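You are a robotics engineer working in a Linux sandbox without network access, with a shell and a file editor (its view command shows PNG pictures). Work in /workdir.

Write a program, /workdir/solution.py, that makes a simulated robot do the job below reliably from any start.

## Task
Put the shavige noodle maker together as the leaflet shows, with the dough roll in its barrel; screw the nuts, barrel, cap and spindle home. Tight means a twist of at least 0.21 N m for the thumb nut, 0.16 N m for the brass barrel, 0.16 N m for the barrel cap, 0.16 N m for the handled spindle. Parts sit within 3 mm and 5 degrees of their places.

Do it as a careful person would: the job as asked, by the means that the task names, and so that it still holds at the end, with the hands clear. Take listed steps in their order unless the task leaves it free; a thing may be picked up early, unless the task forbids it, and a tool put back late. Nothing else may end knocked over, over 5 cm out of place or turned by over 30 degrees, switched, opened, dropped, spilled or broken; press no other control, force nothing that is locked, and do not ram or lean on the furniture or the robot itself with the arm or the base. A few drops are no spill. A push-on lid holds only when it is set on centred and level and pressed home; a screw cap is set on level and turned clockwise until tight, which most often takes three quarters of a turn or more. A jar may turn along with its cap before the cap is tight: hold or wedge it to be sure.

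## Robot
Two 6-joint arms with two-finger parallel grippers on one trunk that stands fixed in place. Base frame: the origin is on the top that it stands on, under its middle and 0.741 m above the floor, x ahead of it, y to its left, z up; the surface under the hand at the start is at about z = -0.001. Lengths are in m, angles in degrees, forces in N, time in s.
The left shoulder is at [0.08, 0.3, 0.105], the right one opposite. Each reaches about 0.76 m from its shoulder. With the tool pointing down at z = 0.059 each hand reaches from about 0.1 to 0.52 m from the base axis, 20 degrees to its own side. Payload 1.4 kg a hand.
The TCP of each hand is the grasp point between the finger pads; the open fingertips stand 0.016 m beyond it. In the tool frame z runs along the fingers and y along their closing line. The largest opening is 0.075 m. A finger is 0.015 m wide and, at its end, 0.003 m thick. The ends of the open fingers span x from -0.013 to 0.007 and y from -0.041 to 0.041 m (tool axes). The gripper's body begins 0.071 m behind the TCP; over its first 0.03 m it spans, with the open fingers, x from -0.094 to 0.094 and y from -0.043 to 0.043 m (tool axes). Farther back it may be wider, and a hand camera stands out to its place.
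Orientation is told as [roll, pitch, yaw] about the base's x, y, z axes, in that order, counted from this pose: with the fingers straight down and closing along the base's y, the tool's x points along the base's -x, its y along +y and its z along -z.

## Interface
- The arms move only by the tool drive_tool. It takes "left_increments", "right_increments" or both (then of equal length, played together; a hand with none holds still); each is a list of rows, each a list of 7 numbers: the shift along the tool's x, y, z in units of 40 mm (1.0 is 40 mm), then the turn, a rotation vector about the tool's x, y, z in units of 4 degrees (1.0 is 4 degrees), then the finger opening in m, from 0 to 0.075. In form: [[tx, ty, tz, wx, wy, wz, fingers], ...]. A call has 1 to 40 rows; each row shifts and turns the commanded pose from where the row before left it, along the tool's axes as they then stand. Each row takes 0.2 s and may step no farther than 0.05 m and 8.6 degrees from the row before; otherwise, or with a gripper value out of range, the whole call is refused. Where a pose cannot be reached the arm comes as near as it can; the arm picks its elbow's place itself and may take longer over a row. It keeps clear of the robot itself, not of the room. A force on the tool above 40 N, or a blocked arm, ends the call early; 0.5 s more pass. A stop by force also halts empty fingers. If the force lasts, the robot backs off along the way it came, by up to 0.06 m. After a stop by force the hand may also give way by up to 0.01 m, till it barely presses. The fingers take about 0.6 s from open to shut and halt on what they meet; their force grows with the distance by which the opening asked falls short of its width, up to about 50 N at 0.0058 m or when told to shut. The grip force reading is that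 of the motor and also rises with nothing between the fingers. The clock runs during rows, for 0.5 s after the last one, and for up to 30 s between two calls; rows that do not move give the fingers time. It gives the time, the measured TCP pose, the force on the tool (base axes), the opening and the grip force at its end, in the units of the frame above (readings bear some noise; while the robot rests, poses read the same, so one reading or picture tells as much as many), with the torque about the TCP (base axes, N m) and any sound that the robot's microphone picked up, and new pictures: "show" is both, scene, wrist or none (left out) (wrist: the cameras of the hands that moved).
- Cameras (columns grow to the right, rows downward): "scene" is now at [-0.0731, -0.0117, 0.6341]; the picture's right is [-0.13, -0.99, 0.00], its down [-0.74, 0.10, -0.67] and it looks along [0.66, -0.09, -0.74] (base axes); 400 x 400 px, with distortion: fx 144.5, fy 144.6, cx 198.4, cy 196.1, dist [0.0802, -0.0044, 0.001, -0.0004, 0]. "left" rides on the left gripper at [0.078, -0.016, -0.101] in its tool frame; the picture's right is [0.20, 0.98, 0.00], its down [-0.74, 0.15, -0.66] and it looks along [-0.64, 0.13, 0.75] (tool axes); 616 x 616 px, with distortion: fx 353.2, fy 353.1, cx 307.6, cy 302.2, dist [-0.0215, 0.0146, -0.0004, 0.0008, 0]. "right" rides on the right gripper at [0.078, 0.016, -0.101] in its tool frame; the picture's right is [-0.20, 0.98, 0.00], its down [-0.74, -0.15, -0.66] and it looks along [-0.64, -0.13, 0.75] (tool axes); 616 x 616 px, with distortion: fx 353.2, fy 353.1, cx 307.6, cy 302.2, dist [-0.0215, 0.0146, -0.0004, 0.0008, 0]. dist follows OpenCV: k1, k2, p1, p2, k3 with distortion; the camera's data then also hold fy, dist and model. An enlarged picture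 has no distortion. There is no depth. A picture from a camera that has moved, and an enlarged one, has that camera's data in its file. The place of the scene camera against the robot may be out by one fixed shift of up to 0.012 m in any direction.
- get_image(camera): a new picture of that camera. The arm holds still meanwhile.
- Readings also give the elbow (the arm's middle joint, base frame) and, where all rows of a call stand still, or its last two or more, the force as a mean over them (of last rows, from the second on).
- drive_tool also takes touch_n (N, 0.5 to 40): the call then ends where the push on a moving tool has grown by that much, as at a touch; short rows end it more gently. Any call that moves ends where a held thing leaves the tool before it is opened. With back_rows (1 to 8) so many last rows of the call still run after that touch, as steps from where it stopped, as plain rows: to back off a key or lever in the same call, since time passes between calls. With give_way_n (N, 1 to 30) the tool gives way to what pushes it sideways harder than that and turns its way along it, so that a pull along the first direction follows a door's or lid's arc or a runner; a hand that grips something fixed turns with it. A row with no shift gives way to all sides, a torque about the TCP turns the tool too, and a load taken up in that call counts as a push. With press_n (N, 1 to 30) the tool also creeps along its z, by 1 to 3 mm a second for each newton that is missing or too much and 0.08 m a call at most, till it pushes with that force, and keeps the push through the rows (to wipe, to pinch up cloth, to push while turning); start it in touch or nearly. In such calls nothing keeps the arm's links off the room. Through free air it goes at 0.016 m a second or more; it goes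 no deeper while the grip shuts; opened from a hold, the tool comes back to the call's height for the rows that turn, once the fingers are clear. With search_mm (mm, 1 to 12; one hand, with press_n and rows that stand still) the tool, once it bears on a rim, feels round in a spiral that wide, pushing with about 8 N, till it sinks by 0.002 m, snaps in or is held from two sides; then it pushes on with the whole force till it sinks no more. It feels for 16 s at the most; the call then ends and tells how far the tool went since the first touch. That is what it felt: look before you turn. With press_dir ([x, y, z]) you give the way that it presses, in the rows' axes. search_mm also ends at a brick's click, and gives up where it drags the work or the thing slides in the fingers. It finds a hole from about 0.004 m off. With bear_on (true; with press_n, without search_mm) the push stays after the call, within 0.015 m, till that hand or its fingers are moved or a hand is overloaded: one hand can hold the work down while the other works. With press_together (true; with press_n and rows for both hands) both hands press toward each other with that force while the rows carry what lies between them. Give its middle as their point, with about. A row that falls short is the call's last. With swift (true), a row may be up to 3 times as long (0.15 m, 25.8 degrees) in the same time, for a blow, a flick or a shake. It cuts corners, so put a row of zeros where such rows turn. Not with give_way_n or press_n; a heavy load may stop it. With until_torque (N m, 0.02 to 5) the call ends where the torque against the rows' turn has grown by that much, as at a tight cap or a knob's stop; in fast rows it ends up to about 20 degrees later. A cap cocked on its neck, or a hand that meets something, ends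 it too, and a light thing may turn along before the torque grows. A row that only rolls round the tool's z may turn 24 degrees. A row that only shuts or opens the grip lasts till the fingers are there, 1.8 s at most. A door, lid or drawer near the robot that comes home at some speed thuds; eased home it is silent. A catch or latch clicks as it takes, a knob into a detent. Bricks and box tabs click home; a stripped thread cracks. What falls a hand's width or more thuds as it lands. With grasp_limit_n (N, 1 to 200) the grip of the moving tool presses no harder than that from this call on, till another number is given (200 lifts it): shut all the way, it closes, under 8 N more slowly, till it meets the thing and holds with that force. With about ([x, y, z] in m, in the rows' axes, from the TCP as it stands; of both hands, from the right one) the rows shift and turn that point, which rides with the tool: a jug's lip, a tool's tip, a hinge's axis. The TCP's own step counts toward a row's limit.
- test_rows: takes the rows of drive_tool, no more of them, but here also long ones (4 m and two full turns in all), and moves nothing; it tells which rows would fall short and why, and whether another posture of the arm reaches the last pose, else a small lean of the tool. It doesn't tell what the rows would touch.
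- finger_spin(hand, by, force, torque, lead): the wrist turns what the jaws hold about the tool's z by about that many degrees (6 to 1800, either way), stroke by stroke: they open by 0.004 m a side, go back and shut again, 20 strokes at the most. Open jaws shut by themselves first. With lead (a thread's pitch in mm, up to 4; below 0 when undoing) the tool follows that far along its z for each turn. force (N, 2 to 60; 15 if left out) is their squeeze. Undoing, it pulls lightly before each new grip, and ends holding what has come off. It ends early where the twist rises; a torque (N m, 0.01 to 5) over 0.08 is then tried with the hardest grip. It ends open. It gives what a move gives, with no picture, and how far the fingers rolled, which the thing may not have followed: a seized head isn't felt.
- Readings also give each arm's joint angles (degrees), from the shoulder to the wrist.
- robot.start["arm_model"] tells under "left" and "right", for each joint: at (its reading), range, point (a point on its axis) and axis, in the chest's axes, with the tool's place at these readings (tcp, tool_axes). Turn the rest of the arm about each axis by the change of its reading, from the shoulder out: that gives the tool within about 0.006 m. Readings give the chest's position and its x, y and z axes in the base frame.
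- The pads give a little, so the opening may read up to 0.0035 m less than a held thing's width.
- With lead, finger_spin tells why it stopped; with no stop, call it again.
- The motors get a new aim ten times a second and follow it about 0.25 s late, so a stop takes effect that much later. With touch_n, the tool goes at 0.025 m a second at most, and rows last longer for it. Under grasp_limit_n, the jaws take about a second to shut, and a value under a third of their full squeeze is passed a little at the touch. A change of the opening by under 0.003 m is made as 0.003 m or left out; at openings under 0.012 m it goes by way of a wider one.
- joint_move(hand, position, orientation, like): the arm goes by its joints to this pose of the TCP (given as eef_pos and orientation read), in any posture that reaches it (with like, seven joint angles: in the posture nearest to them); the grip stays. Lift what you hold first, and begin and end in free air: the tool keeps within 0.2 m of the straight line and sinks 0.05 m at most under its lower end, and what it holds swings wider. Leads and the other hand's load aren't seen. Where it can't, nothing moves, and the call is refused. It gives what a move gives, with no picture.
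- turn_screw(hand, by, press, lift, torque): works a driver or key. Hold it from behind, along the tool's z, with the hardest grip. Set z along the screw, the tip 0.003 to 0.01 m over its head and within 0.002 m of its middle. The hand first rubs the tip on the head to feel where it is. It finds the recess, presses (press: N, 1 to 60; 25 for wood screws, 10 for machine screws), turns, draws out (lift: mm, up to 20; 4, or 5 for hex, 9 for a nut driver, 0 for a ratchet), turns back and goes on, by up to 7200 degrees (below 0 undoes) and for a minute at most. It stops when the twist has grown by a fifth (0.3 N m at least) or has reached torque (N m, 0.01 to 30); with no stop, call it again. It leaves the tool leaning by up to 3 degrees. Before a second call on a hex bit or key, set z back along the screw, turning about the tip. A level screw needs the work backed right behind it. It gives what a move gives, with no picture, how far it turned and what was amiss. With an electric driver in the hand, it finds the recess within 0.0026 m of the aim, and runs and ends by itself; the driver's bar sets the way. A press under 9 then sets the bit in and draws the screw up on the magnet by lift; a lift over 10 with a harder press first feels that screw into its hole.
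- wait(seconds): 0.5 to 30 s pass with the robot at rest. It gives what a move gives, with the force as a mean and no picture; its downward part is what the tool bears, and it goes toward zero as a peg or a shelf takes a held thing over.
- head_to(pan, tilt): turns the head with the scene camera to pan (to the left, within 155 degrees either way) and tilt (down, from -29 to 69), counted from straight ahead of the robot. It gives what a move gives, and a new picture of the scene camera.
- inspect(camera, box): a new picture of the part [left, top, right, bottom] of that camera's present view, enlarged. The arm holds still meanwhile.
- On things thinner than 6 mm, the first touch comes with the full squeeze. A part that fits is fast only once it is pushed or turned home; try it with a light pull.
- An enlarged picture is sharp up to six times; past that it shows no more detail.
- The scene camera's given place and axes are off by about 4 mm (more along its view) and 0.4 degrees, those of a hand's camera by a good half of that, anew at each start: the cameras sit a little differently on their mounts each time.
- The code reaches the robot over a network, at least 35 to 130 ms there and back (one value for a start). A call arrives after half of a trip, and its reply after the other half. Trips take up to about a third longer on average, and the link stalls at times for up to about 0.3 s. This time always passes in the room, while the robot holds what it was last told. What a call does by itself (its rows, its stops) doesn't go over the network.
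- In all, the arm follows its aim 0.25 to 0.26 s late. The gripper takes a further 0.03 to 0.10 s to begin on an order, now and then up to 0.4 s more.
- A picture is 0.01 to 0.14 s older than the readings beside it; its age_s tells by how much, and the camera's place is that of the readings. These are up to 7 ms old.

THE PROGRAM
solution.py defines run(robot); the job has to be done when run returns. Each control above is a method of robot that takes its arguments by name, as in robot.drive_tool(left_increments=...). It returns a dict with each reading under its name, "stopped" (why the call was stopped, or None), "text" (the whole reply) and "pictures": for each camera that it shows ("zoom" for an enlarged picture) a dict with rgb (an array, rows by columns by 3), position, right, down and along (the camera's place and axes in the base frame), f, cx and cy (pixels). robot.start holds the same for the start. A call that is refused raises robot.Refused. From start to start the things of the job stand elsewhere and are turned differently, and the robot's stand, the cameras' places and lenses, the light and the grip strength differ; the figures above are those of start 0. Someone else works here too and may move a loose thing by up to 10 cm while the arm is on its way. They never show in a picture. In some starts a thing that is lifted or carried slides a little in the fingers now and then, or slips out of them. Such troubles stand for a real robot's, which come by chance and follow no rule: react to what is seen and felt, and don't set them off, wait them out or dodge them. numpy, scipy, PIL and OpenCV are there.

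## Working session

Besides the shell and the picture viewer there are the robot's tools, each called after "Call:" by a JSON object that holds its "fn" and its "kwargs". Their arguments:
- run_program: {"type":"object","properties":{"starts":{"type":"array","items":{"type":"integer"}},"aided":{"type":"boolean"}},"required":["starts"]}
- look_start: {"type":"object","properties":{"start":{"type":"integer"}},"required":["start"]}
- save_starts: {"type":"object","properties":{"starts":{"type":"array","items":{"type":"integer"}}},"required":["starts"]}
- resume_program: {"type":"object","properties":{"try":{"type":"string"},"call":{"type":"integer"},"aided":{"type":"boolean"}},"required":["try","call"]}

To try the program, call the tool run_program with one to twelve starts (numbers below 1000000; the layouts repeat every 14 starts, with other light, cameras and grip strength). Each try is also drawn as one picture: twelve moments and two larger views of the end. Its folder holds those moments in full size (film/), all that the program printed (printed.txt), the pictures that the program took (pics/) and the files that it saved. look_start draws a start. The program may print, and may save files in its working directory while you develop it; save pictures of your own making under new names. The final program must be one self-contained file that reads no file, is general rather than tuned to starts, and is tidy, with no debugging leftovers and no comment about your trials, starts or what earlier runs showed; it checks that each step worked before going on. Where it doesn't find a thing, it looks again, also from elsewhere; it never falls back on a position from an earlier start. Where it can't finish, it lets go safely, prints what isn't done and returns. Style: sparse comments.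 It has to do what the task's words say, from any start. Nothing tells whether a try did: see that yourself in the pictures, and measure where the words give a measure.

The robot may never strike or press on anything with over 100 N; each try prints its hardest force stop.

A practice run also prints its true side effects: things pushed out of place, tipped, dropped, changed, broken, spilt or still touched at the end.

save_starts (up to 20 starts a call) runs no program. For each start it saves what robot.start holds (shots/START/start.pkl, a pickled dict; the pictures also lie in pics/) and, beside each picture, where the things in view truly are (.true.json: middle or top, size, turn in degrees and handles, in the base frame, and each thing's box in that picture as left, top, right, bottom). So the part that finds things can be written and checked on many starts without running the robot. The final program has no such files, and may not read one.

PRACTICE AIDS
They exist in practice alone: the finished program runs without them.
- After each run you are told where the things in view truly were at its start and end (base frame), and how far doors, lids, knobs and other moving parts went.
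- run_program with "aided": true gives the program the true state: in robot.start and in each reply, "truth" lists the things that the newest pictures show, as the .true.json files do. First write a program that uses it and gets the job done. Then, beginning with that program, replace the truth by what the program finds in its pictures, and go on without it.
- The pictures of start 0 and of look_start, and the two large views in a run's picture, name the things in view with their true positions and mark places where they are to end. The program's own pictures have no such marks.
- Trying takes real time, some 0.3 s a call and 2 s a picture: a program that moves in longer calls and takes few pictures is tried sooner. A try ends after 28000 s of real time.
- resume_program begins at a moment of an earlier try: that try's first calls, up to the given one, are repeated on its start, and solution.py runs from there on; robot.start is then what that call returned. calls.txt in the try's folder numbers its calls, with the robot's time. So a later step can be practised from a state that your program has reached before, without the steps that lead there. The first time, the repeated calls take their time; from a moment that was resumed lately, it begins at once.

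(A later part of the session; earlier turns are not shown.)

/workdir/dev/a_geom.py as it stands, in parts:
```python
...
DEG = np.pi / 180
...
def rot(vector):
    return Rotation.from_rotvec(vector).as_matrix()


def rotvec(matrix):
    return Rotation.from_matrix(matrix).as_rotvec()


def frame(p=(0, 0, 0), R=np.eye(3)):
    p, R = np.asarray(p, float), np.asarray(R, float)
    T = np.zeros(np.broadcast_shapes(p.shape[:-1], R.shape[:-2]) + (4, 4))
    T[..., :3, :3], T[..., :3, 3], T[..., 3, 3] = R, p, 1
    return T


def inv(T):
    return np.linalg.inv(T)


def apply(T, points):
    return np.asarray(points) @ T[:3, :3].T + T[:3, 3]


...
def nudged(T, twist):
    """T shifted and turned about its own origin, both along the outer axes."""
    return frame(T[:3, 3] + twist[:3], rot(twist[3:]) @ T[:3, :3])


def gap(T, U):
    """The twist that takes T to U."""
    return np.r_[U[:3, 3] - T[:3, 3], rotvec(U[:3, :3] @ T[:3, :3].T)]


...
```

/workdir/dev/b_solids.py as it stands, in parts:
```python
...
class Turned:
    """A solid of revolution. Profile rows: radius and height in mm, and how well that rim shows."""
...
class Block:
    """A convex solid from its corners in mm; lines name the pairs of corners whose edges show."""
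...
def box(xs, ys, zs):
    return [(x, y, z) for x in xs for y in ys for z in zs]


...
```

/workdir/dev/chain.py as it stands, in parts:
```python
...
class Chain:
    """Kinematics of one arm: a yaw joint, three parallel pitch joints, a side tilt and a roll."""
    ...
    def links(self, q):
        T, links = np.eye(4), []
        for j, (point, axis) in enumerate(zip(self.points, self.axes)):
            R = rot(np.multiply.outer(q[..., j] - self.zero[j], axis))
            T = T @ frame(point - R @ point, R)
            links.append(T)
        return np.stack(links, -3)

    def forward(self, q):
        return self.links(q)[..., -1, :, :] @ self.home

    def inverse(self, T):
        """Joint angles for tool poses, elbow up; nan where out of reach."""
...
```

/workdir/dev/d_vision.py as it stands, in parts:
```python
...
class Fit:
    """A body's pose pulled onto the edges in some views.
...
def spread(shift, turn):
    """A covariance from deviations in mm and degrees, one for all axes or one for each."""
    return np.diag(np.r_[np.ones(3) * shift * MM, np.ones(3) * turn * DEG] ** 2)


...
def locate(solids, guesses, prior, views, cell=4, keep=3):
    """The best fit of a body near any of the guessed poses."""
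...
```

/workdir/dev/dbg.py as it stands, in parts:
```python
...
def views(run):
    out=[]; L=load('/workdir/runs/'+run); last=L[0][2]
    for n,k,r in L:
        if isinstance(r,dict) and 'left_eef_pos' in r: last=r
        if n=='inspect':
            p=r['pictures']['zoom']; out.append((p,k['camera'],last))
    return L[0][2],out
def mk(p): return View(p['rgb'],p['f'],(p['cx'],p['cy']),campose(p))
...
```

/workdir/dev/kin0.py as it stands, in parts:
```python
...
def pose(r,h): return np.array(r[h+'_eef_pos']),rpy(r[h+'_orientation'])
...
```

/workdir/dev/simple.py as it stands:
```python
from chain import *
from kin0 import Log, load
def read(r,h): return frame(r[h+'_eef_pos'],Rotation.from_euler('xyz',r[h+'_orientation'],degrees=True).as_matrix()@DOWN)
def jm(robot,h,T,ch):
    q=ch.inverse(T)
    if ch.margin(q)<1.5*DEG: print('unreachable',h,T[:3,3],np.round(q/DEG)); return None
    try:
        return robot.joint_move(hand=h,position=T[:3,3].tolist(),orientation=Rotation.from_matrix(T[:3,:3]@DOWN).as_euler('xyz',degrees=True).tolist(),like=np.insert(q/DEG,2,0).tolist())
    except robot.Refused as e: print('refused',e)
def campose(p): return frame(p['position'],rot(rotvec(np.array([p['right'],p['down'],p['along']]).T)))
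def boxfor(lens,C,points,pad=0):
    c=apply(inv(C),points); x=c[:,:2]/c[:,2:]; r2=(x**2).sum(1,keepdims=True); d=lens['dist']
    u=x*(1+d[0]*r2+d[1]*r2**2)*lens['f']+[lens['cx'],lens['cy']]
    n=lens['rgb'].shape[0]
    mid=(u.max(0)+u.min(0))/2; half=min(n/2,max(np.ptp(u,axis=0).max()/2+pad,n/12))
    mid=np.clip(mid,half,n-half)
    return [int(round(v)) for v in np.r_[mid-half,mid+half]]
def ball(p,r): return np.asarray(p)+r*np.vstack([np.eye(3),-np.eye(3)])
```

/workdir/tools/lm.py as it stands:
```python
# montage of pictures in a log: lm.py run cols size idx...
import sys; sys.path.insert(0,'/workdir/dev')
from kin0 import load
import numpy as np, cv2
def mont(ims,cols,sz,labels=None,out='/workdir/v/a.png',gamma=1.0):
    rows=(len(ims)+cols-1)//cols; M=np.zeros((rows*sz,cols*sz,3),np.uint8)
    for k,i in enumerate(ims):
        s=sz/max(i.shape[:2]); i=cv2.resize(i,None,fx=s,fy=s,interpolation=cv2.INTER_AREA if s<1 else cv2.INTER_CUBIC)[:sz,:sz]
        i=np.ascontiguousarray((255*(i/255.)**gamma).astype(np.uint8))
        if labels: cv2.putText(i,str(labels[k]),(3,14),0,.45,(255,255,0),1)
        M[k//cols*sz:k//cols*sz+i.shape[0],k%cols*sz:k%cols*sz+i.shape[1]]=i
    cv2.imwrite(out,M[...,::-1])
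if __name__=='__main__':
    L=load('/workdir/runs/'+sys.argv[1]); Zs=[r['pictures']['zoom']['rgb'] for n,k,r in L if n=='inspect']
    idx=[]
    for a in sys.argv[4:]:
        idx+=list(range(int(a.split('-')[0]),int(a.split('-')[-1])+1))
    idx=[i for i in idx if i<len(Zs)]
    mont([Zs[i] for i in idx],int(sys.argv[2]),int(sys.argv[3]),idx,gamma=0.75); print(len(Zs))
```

View /workdir/v/a.png

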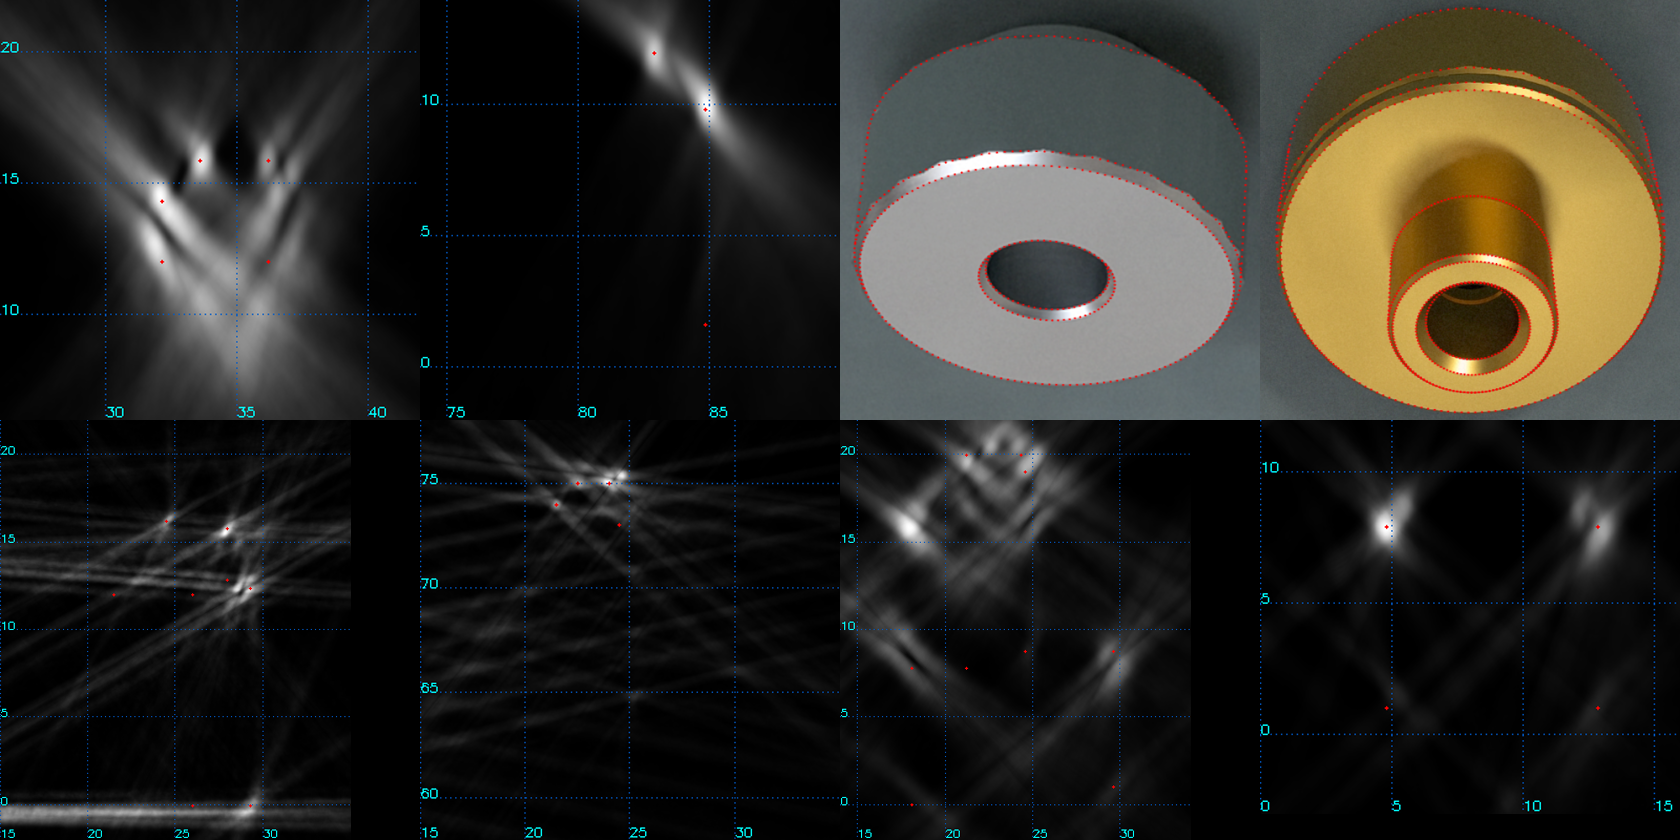

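```bash
cd /workdir; cat > dev/c_shapes.py <<'E'
from b_solids import *

THIRDS = [frame(R=rot(Z * a * DEG)) for a in (0, 120, 240)]
STUDS = [T @ frame((0.066, 0, 0)) for T in THIRDS]
ACROSS = frame((0, 0, 0.066), rot(Y * np.pi / 2))
SHAPES = {
    "base": [Turned([(0, 0, 0), (84, 0, 0), (85, 1.3, .4), (85, 10, 1), (83, 12, .5), (0, 12, 0)]),
             Turned([(32.1, 12.1, .4), (36.8, 12.1, .3), (36.8, 15.3, 0), (36.2, 16, .5), (33.6, 16, .5),
                     (32.1, 14.4, .5)], flank=0)]
    + [Turned([(0, 12.1, 0), (4, 12.1, .5), (4, 77.5, 0), (0, 77.5, 0)], T, .7) for T in STUDS]
    + [Turned([(0, 77.5, 0), (4, 77.5, 3), (4, 93, 0), (3, 95, 3), (0, 95, 0)], T, 3) for T in STUDS],
    "cup": [Turned([(0, 0, 0), (29.5, 0, 0), (31, 1.6, .5), (31, 29.2, .4), (30.4, 30, 1), (29, 30, .5),
                    (28.3, 29.2, .4), (28.3, 2.7, 0), (0, 2.7, 0)], flank=.3)],
    "leg": [Turned([(4.65, 0, 0), (11.4, 0, 0), (12, 0.6, 1), (12, 59.3, .5), (11.4, 60, .5), (6.15, 60, .5),
                    (4.65, 58.5, 1)])],
    "collar": [Turned([(18, 0, 0), (29.7, 0.3, 1), (29.7, 8, 1), (24.6, 8, 0), (24.6, 19, .3), (24, 20, .5),
                       (22.4, 20, .3), (21.2, 19, .5), (21.2, 15, 0), (18, 15, .5)])]
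    + [Turned([(4.8, 0.3, .5), (13, 0.3, 1), (13, 7.4, 1), (12.4, 8, 0), (5.4, 8, 0), (4.8, 7.4, 2)], T) for T in STUDS]
    + [Block(box((28, 57), (-8.8, 8.8), (0.3, 7.2)), T, [(0, 4), (1, 5), (2, 6), (3, 7)]) for T in THIRDS],
    "nut": [Turned([(4.3, 0, 0), (9, 0, 0), (9, 5, 0), (13.5, 5.7, .3), (13.5, 15.2, .2), (13, 16, 1), (4.75, 16, .6),
                    (4.3, 15.4, .6)], flank=.2)],
    "sieve": [Turned([(0, 0, 0), (19.5, 0, 0), (20.5, 1, .4), (20.5, 12, 1), (17.5, 12, .5), (17.5, 3, 0), (0, 3, 0)],
                     flank=.2)],
    "barrel": [Turned([(26, 0, .5), (29.3, 0.2, 1), (29.3, 12.3, .5), (28.6, 12.5, 0), (28.6, 15.2, 0), (27.9, 16, .5),
                       (24.5, 16.1, .5), (24.5, 74.5, 0), (24, 75, 1), (22.5, 75, .5), (21.5, 74, 1),
                       (21.5, 12, 0), (26, 12, 0)])],
    "dough": [Turned([(0, 0, 0), (19, 0, 1), (19, 36, 1), (0, 36, 0)])],
    "piston": [Turned([(0, 0, 0), (19, 0, 0), (20.5, 1.5, 1), (20.5, 13, 1), (19.5, 14, .5), (0, 14, 0)]),
               Turned([(0, 14, 0), (7, 14, 0), (7, 24.5, 1), (6, 25.5, 1), (0, 25.5, 0)], flank=.2)],
    "cap": [Turned([(26, 0, .5), (29.3, 0.7, 1), (29.3, 20.5, .4), (28.9, 21, 0), (28.9, 24.2, .6), (28.2, 25, 1),
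                    (12, 25, .2), (12, 40.2, .6), (11.3, 41, 1), (8, 41, .5), (6.65, 39.3, 1), (6.65, 21, 0),
                    (26, 21, 0)])],
    "holder": [Turned([(0, 0, 0), (26, 0, 1), (26, 35, 1), (25, 36, 0), (7, 36, 1), (7, 6, 0), (0, 6, 0)])],
    "spindle": [Turned([(0, 0, 0), (5.2, 0, 1), (5.2, 55, 0), (9, 55, 1), (9, 76, 0), (8, 77, 1), (0, 77, 0)], flank=.7),
                Turned([(0, -52, 0), (7, -52, 1), (9, -46, 0), (10, -30, 0), (8, -9, 0), (8, 9, 0), (10, 30, 0), (9, 46, 0), (7, 52, 1), (0, 52, 0)], ACROSS)],
}
E
cat > /tmp/a.py <<'E'
import sys; sys.path.insert(0,'/workdir/dev')
from dbg import *
import pickle
s,V=views('006_start0')
B=frame((.329,-.049,-.001),rot(Z*-3*DEG))
v=mk(V[15][0]); f=locate(SHAPES['base'],[B],spread(12,3),[v],cell=2,keep=4); print('scene',f.score,gap(B,f.pose)/U,np.sqrt(np.diag(inv(f.info)))/U)
for h,idx in (('left',range(35,59)),('right',range(81,105))):
    ch=Chain(s['arm_model'][h],s['chest position']); M=inv(read(s,h))@campose(s['pictures'][h]); D=[]
    for i in idx:
        v=mk(V[i][0]); f=locate(SHAPES['base'],[B],spread(12,3),[v],cell=6,keep=4); f=Fit(SHAPES['base'],f.pose,spread(12,3),[v])
        q=ch.inverse(v.pose@inv(M))
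        D.append((q,inv(v.pose)@f.pose,np.linalg.cholesky(inv(inv(f.info)+spread(.1,.01))).T,f.score,v.pose@inv(M)))
    print(np.array([d[3] for d in D]))
    def tau(q):
        L=ch.links(q); P=np.array([apply(l,p) for l,p in zip(L,ch.points)]); A=np.array([l[:3,:3]@a for l,a in zip(L,ch.axes)]); T=L[-1]@ch.home
        coms=[(1,1.2,(P[1]+P[2])/2),(2,.85,(P[2]+P[3])/2),(3,.45,P[4]),(4,.35,P[5]),(5,.7,apply(T,[-.035,0,-.09]))]
        return np.array([sum(np.cross(c-P[j],-Z*9.81*m)@A[j] for k,m,c in coms if k>=j) for j in range(6)])
    taus=[tau(d[0]) for d in D]
    dirs=[np.sign(D[k][0]-D[k-1][0])*(k>0) for k in range(len(D))]
    def model(x,k):
        q=D[k][0]; dq=x[:6]+x[6:12]*taus[k]+x[12:18]*np.tanh(taus[k]/.1)+x[18:24]*dirs[k]+x[36:42]*(q-ch.NEUTRAL)
        return ch.forward(q+dq*DEG)@nudged(M,x[24:30]*U)
    for name,use in (('off',[0,4,5]),('off+sag',[0,1,4,5]),('off+sag+gravplay',[0,1,2,4,5]),('off+sag+dir',[0,1,3,4,5]),('off+sag+gain',[0,1,6,4,5]),('all',[0,1,2,3,4,5,6])):
        sd=np.array([[3]*6,[2]*6,[1]*6,[1]*6,[2,2,2,.3,.3,.3],[1,1,1,.01,.01,.5],[1]*6],float); sd[[k for k in range(7) if k not in use]]=1e-5; sd=sd.ravel()
        def res(z,raw=False):
            x=z*sd; Bx=nudged(B,x[30:36]*U)
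            e=[gap(Bx,model(x,k)@D[k][1]) for k in range(len(D))]
            if raw: return np.array(e)/U
            return np.r_[np.concatenate([D[k][2]@e[k] for k in range(len(D))])*.3,z]
        r=least_squares(res,np.zeros(42),loss='soft_l1'); e=res(r.x,True)
        print(h,name,'cost %.0f'%r.cost,'rms',np.sqrt((e**2).mean(0)))
        if name in('all','off+sag'): print((r.x*sd).reshape(7,6)[use])
E
python3 /tmp/a.py
```

```text
scene 0.8095476890670246 [-0.26  3.63  3.33 -0.12  0.33 -0.15] [0.6  0.17 0.85 0.15 0.16 0.18]
[0.77 0.82 0.85 0.87 0.8  0.79 0.82 0.88 0.77 0.85 0.81 0.8  0.84 0.88 0.8  0.89 0.77 0.85 0.89 0.73 0.83 0.75 0.67 0.75]
left off cost 82 rms [0.64 0.65 0.69 0.15 0.19 0.16]
left off+sag cost 74 rms [0.59 0.59 0.65 0.15 0.19 0.16]
[[ 0.25 -0.75  0.97 -0.62 -0.2  -2.78]
 [ 0.    0.09 -0.1   0.15  0.23  2.8 ]
 [ 1.29  0.74 -1.79 -0.01  0.07 -0.02]
 [ 0.69 -0.38  0.23 -0.    0.01 -0.87]]
left off+sag+gravplay cost 71 rms [0.59 0.59 0.63 0.15 0.19 0.16]
left off+sag+dir cost 50 rms [0.49 0.35 0.64 0.1  0.17 0.12]
left off+sag+gain cost 66 rms [0.6  0.53 0.61 0.1  0.18 0.15]
left all cost 49 rms [0.49 0.34 0.63 0.08 0.16 0.12]
[[ 0.35 -0.63  0.97 -0.18 -0.09 -2.62]
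 [-0.    0.17 -0.23 -0.01  0.39  0.05]
 [ 0.   -0.07  0.1  -0.01 -0.02  0.11]
 [-0.13 -0.04  0.01  0.   -0.05 -0.03]
 [ 0.99  0.88 -2.21 -0.02  0.06 -0.02]
 [ 2.24 -1.56  0.68 -0.    0.01 -0.66]
 [-0.11 -0.61  0.17 -0.15 -0.07  0.04]]
[0.78 0.76 0.74 0.7  0.64 0.71 0.72 0.73 0.68 0.73 0.72 0.66 0.69 0.71 0.79 0.72 0.67 0.68 0.65 0.68 0.72 0.62 0.78 0.75]
right off cost 74 rms [0.54 0.53 0.56 0.17 0.25 0.18]
right off+sag cost 71 rms [0.5  0.51 0.44 0.16 0.3  0.16]
[[-0.31 -0.51  1.64 -1.4  -0.89  2.  ]
 [-0.    0.05 -0.17  0.33  0.38  2.41]
 [-0.86 -1.1  -0.43  0.08  0.05  0.06]
 [ 4.15  0.79 -0.01  0.01  0.01  0.49]]
right off+sag+gravplay cost 69 rms [0.45 0.54 0.49 0.16 0.28 0.16]
right off+sag+dir cost 51 rms [0.39 0.32 0.37 0.15 0.28 0.12]
right off+sag+gain cost 69 rms [0.49 0.51 0.42 0.17 0.3  0.16]
right all cost 47 rms [0.34 0.38 0.57 0.15 0.21 0.13]
[[-0.49 -0.12  0.75 -1.91 -0.77  2.23]
 [ 0.   -0.01 -0.03  0.53 -0.34  0.03]
 [-0.   -0.01  0.08 -0.19  0.08  0.09]
 [-0.14 -0.04 -0.06 -0.04 -0.07 -0.12]
 [-1.   -1.28 -0.29  0.1   0.03  0.07]
 [ 4.84  1.    0.03  0.01  0.01  0.28]
 [ 0.32  0.3  -0.02  0.45 -0.01  0.02]]
```

```bash
cd /workdir
python3 - <<'E'
import sys; sys.path.insert(0,'/workdir/dev')
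from dbg import *
s,V=views('005_start0'); s6,V6=views('006_start0')
def grid(p,box,sc):
    im=(255*(p['rgb']/255.)**.5).astype(np.uint8)[box[1]:box[3],box[0]:box[2]]; im=cv2.resize(im,None,fx=sc,fy=sc,interpolation=cv2.INTER_CUBIC)
    for x in range(0,616,50):
        cv2.putText(im,str(x),(int((x-box[0])*sc),10),0,.35,(255,0,0)); cv2.putText(im,str(x),(0,int((x-box[1])*sc)),0,.35,(255,0,0))
        for y in range(0,616,50): cv2.circle(im,(int((x+.5-box[0])*sc),int((y+.5-box[1])*sc)),1,(255,0,0),-1)
    return im
b=(0,200,616,600)
M=np.vstack([np.hstack([grid(V[10][0],b,1.5),grid(V[14][0],b,1.5)]),np.hstack([grid(V[15][0],(0,0,616,616),1),grid(V[17][0],(0,0,616,616),1),grid(V6[0][0],(0,0,616,616),1)])])
cv2.imwrite('v/a.png',M[...,::-1])
E
```

```text
(no output)
```

View /workdir/v/a.png

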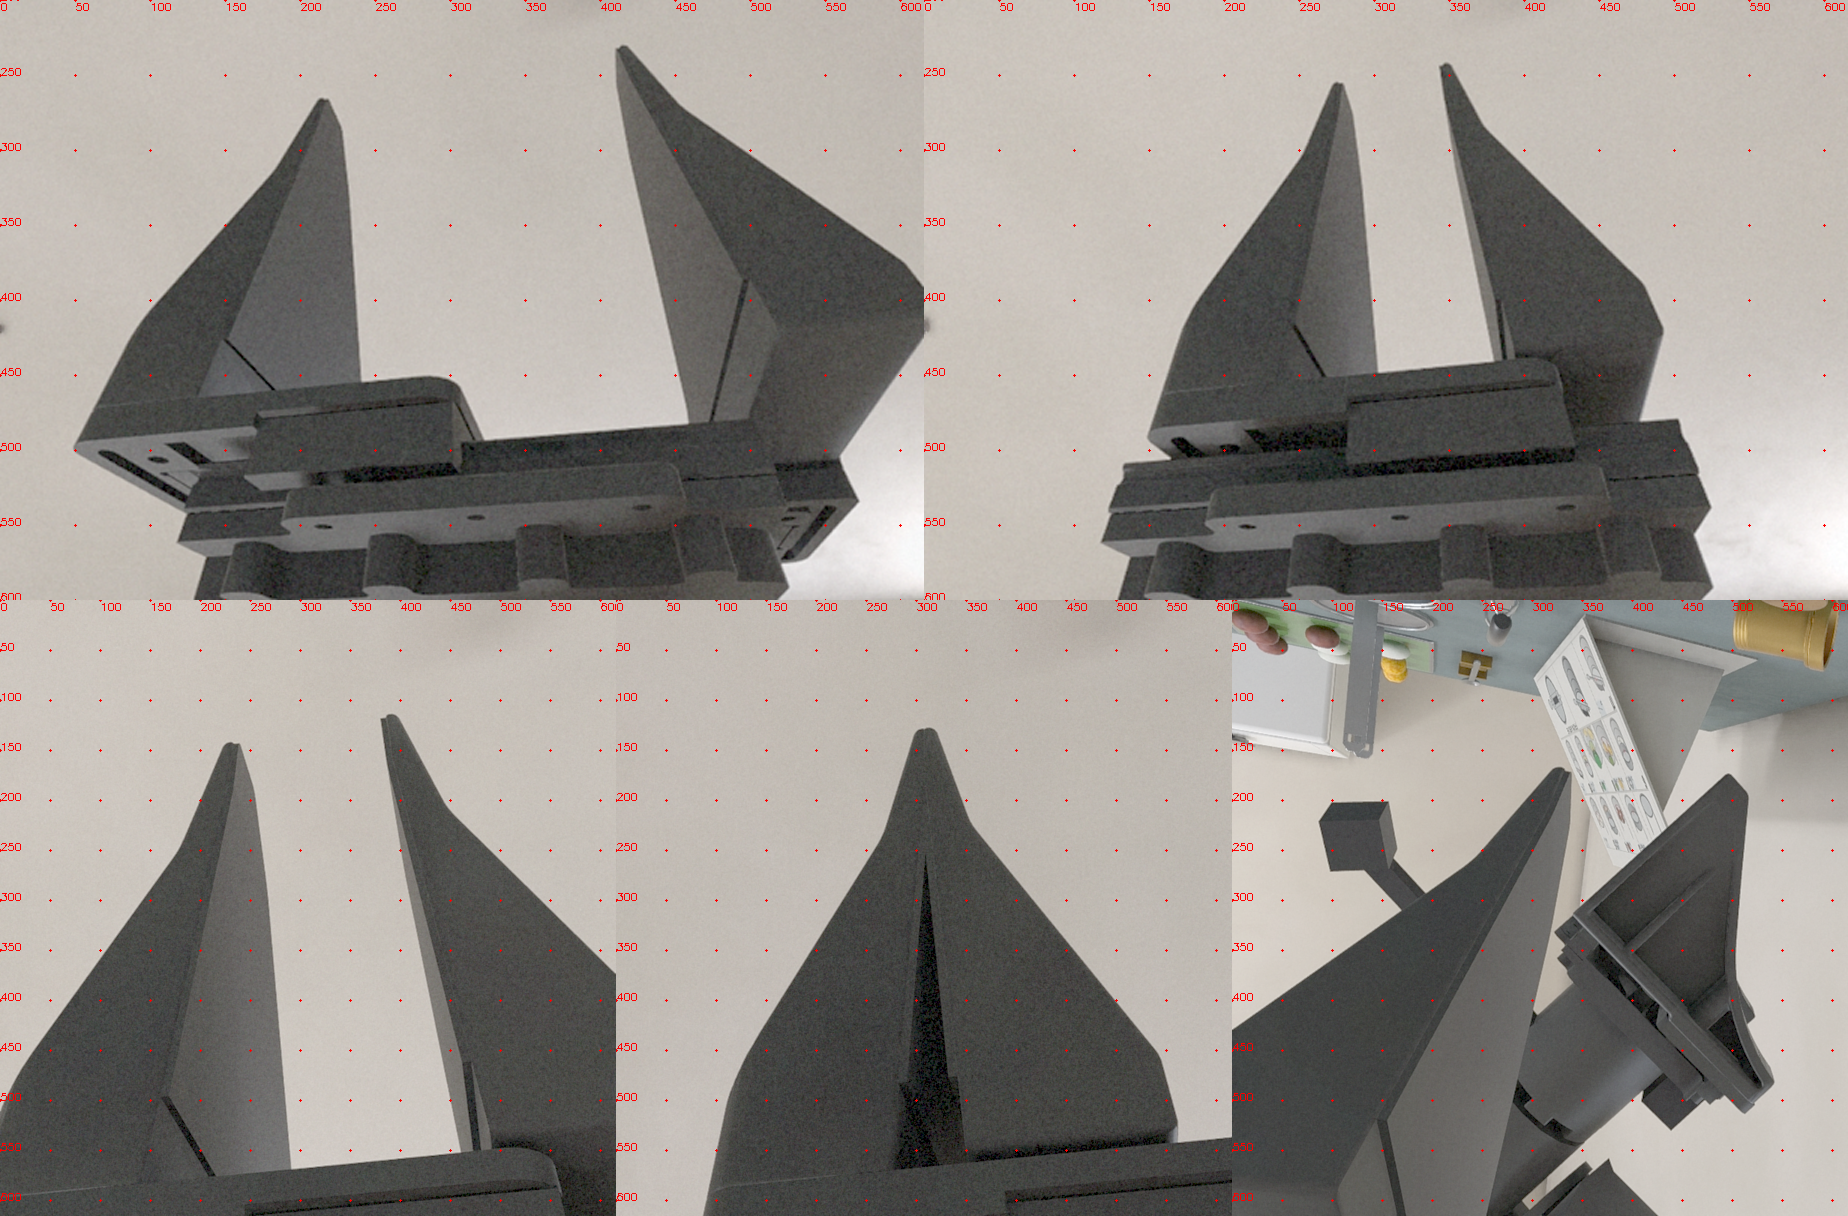

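```bash
cd /workdir; cat > /tmp/a.py <<'E'
import sys; sys.path.insert(0,'/workdir/dev')
from dbg import *
D=[]
for k in range(6):
    s,V=views(f'005_start{k}')
    for hi,h in enumerate(('left','right')):
        M=inv(read(s,h))@campose(s['pictures'][h])
        if k<2: print(h,M[:3,3]*1e3,rotvec(M[:3,:3])/DEG)
        for i in (0,2,4):
            p,_,r=V[hi*10+i]; g=cv2.GaussianBlur(p['rgb'].astype(np.float32).mean(2),(0,0),.7)
            bg=np.median(g[150:220]); G=cv2.resize(g,None,fx=4,fy=4,interpolation=cv2.INTER_CUBIC); m=(G<bg*.62).astype(np.uint8); m[:800]=0
            c=max(cv2.findContours(m,cv2.RETR_EXTERNAL,cv2.CHAIN_APPROX_NONE)[0],key=len)[:,0]; c=(c+.5)/4-.5
            c=c[(c[:,1]<370)&(c[:,0]>8)&(c[:,0]<608)]; top=np.array([c[(abs(c[:,0]-u)<30),1].min() for u in c[:,0]])
            c=np.vstack([c[::40],c[c[:,1]-top<30][::8]])
            D.append((k*2+hi,M,r[h+'_width']*1e3,(c-[p['cx'],p['cy']])/p['f']))
P0=dict(xa=3.,xb=-5.,t0=3.,zt=16.,zb=16,zk=-10.,xc=7.,t1=7.,zd=-5,xd=-20.,xe=12.,t2=25.,g=3.,xf=-65.,xo=12,xko=7,xto=3)
def finger(xa,xb,t0,zt,zb,zk,xc,t1,zd,xd,xe,t2,g,xf,xo,xko,xto):
    knee=[(xc,0,zk),(xko,t1,zk),(xd,0,zd),(xd,t1*.8,zd)]
    return np.array([(xa,0,zt),(xto,t0,zt),(xb,0,zb),(xb,t0,zb)]+knee),np.array(knee+[(xe,g,-50),(xo,t2,-50),(xf,g,-50),(xf,t2*.8,-50)])
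def res(x):
    F=finger(*x[:len(P0)]); tw=x[len(P0):].reshape(-1,6); out=[(x[:len(P0)]-list(P0.values()))*np.array([2 if k=='zt' else .15 for k in P0]),(tw/[1.3,1.3,1.3,.14,.14,.14]).ravel()*2]
    for j,M,w,c in D:
        C=inv(nudged(M,tw[j]*U)); d=[]
        for sg in (-1,1):
            for f in F:
                q=apply(C,(f+[0,w/2,0])*[1,sg,1]*MM); q=q[:,:2]/q[:,2:]; e=ConvexHull(q).equations
                d.append((c@e[:,:2].T+e[:,2]).max(1))
        out.append(np.min(d,0)*353)
    return np.concatenate(out)
r=least_squares(res,np.r_[list(P0.values()),np.zeros(72)],loss='soft_l1',max_nfev=25)
print(np.sqrt(np.mean(r.fun**2)),{k:round(float(v),1) for k,v in zip(P0,r.x)}); tw=r.x[len(P0):].reshape(-1,6); print(tw[:4],tw.std(0),tw.mean(0))
# side view: map pixels of the other hand's picture onto its near finger's plane
s6,V6=views('006_start0'); p,_,rd=V6[0]
ch={h:Chain(s6['arm_model'][h],s6['chest position']) for h in ('left','right')}
off={'left':[.25,-.75,.97,-.62,-.2,-2.78],'right':[-.31,-.51,1.64,-1.4,-.89,2]}
T={h:ch[h].forward(ch[h].inverse(read(rd,h))+np.array(off[h])*DEG) for h in ch}
C=inv(T['right'])@T['left']@inv(read(rd,'left'))@campose(p)
for n,u,y in (('tipA',(497,175),40),('tipB',(516,196),40),('root cam side',(340,313),65),('carr cam side',(324,335),65),('knee far',(505,385),58),('far corner',(541,481),62),('far back',(516,511),62),('cam1',(88,220),30),('cam2',(104,203),5),('cam3',(156,202),5),('cam4',(164,253),5),('cam5',(100,270),30),('motor a',(365,395),0),('motor b',(447,462),0),('ring',(338,545),0),('box',(455,528),0)):
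    ray=C[:3,:3]@np.r_[(np.array(u)-[p['cx'],p['cy']])/p['f'],1]; print(n,(C[:3,3]+ray*(y*MM-C[1,3])/ray[1])*1e3)
E
python3 /tmp/a.py
```

```text
left [ 77.1  -16.58 -99.53] [-34.36 -27.94  74.83]
right [  78.38   16.32 -101.73] [-29.56 -36.26  96.86]
left [ 76.97 -16.68 -99.3 ] [-34.36 -27.94  74.59]
right [  78.2    16.28 -101.59] [-29.49 -36.19  96.71]
0.436317197017858 {'xa': 5.8, 'xb': -4.7, 't0': 2.5, 'zt': 17.8, 'zb': 17.5, 'zk': -8.9, 'xc': 5.9, 't1': 7.5, 'zd': 3.0, 'xd': -17.6, 'xe': 12.0, 't2': 24.6, 'g': 5.7, 'xf': -77.0, 'xo': 6.1, 'xko': 6.0, 'xto': 6.4}
[[ 0.7   1.18  1.39  0.    0.04 -0.15]
 [-0.71 -2.35  4.71  0.06  0.03 -0.05]
 [-0.14  2.64  5.03  0.01 -0.04  0.18]
 [-1.06  1.9   3.55  0.12 -0.08 -0.13]] [1.72 1.36 1.67 0.08 0.09 0.09] [ 0.36  0.33  3.5  -0.    0.03 -0.04]
tipA [ 6.59 40.    7.44]
tipB [-4.26 40.    7.34]
root cam side [  8.81  65.   -68.89]
carr cam side [  7.05  65.   -78.61]
knee far [-52.79  58.   -45.35]
far corner [-89.01  62.   -60.81]
far back [-90.96  62.   -75.84]
cam1 [ 100.3    30.   -119.01]
cam2 [ 108.34    5.   -117.62]
cam3 [  94.71    5.   -102.27]
cam4 [  78.06    5.   -115.33]
cam5 [  84.28   30.   -129.95]
motor a [ -22.92    0.   -100.24]
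motor b [-70.71   0.   -95.94]
ring [ -64.2     0.   -158.31]
box [ -96.02    0.   -115.29]
```

```bash
cd /workdir; cat > /tmp/b.py <<'E'
import sys; sys.path.insert(0,'/workdir/dev')
from dbg import *
import pickle
s,V=views('006_start0')
for h in ('left','right'):
    Ms=np.array([gap(np.eye(4),inv(read(r,h))@campose(p))/U for p,c,r in V if c==h]); print(h,Ms.mean(0),Ms.std(0))
    for k in range(6):
        s2,V2=views(f'005_start{k}'); Ms=np.array([gap(np.eye(4),inv(read(r,h))@campose(p))/U for p,c,r in V2 if c==h]); print('  ',Ms.mean(0),Ms.std(0).max().round(2),gap(np.eye(4),inv(read(s2,h))@campose(s2['pictures'][h]))/U)
E
python3 /tmp/b.py
```

```text
left [ 76.85 -16.65 -99.47 -34.32 -27.98  74.77] [0.17 0.15 0.18 0.04 0.04 0.03]
   [ 76.74 -16.45 -99.49 -34.26 -27.99  74.74] 0.17 [ 77.1  -16.58 -99.53 -34.36 -27.94  74.83]
   [ 76.89 -16.66 -99.5  -34.4  -27.87  74.73] 0.27 [ 76.97 -16.68 -99.3  -34.36 -27.94  74.59]
   [ 76.76 -16.74 -99.58 -34.39 -28.    74.66] 0.18 [ 76.95 -16.79 -99.77 -34.35 -28.03  74.68]
   [ 76.74 -16.66 -99.37 -34.39 -27.91  74.62] 0.26 [ 77.1  -16.76 -99.41 -34.35 -28.01  74.63]
   [ 76.93 -16.68 -99.47 -34.33 -28.06  74.64] 0.13 [ 77.   -16.66 -99.41 -34.32 -28.03  74.78]
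   [ 76.81 -16.51 -99.46 -34.32 -27.91  74.72] 0.19 [ 76.67 -16.56 -99.31 -34.28 -27.91  74.72]
right [  78.22   16.4  -101.73  -29.49  -36.27   96.89] [0.17 0.16 0.18 0.04 0.04 0.03]
   [  78.09   16.4  -101.82  -29.44  -36.28   96.87] 0.08 [  78.38   16.32 -101.73  -29.56  -36.26   96.86]
   [  78.21   16.45 -101.92  -29.52  -36.1    96.86] 0.1 [  78.2    16.28 -101.59  -29.49  -36.19   96.71]
   [  78.37   16.58 -102.02  -29.5   -36.32   96.79] 0.14 [  77.93   16.53 -101.82  -29.59  -36.31   96.87]
   [  78.46   16.46 -101.8   -29.55  -36.23   96.74] 0.23 [  78.05   16.58 -101.8   -29.42  -36.27   96.74]
   [  78.13   16.5  -101.64  -29.51  -36.36   96.78] 0.13 [  78.45   16.63 -101.41  -29.5   -36.38   96.85]
   [  78.27   16.44 -101.65  -29.46  -36.22   96.81] 0.15 [  78.25   16.29 -101.91  -29.47  -36.24   96.76]
```

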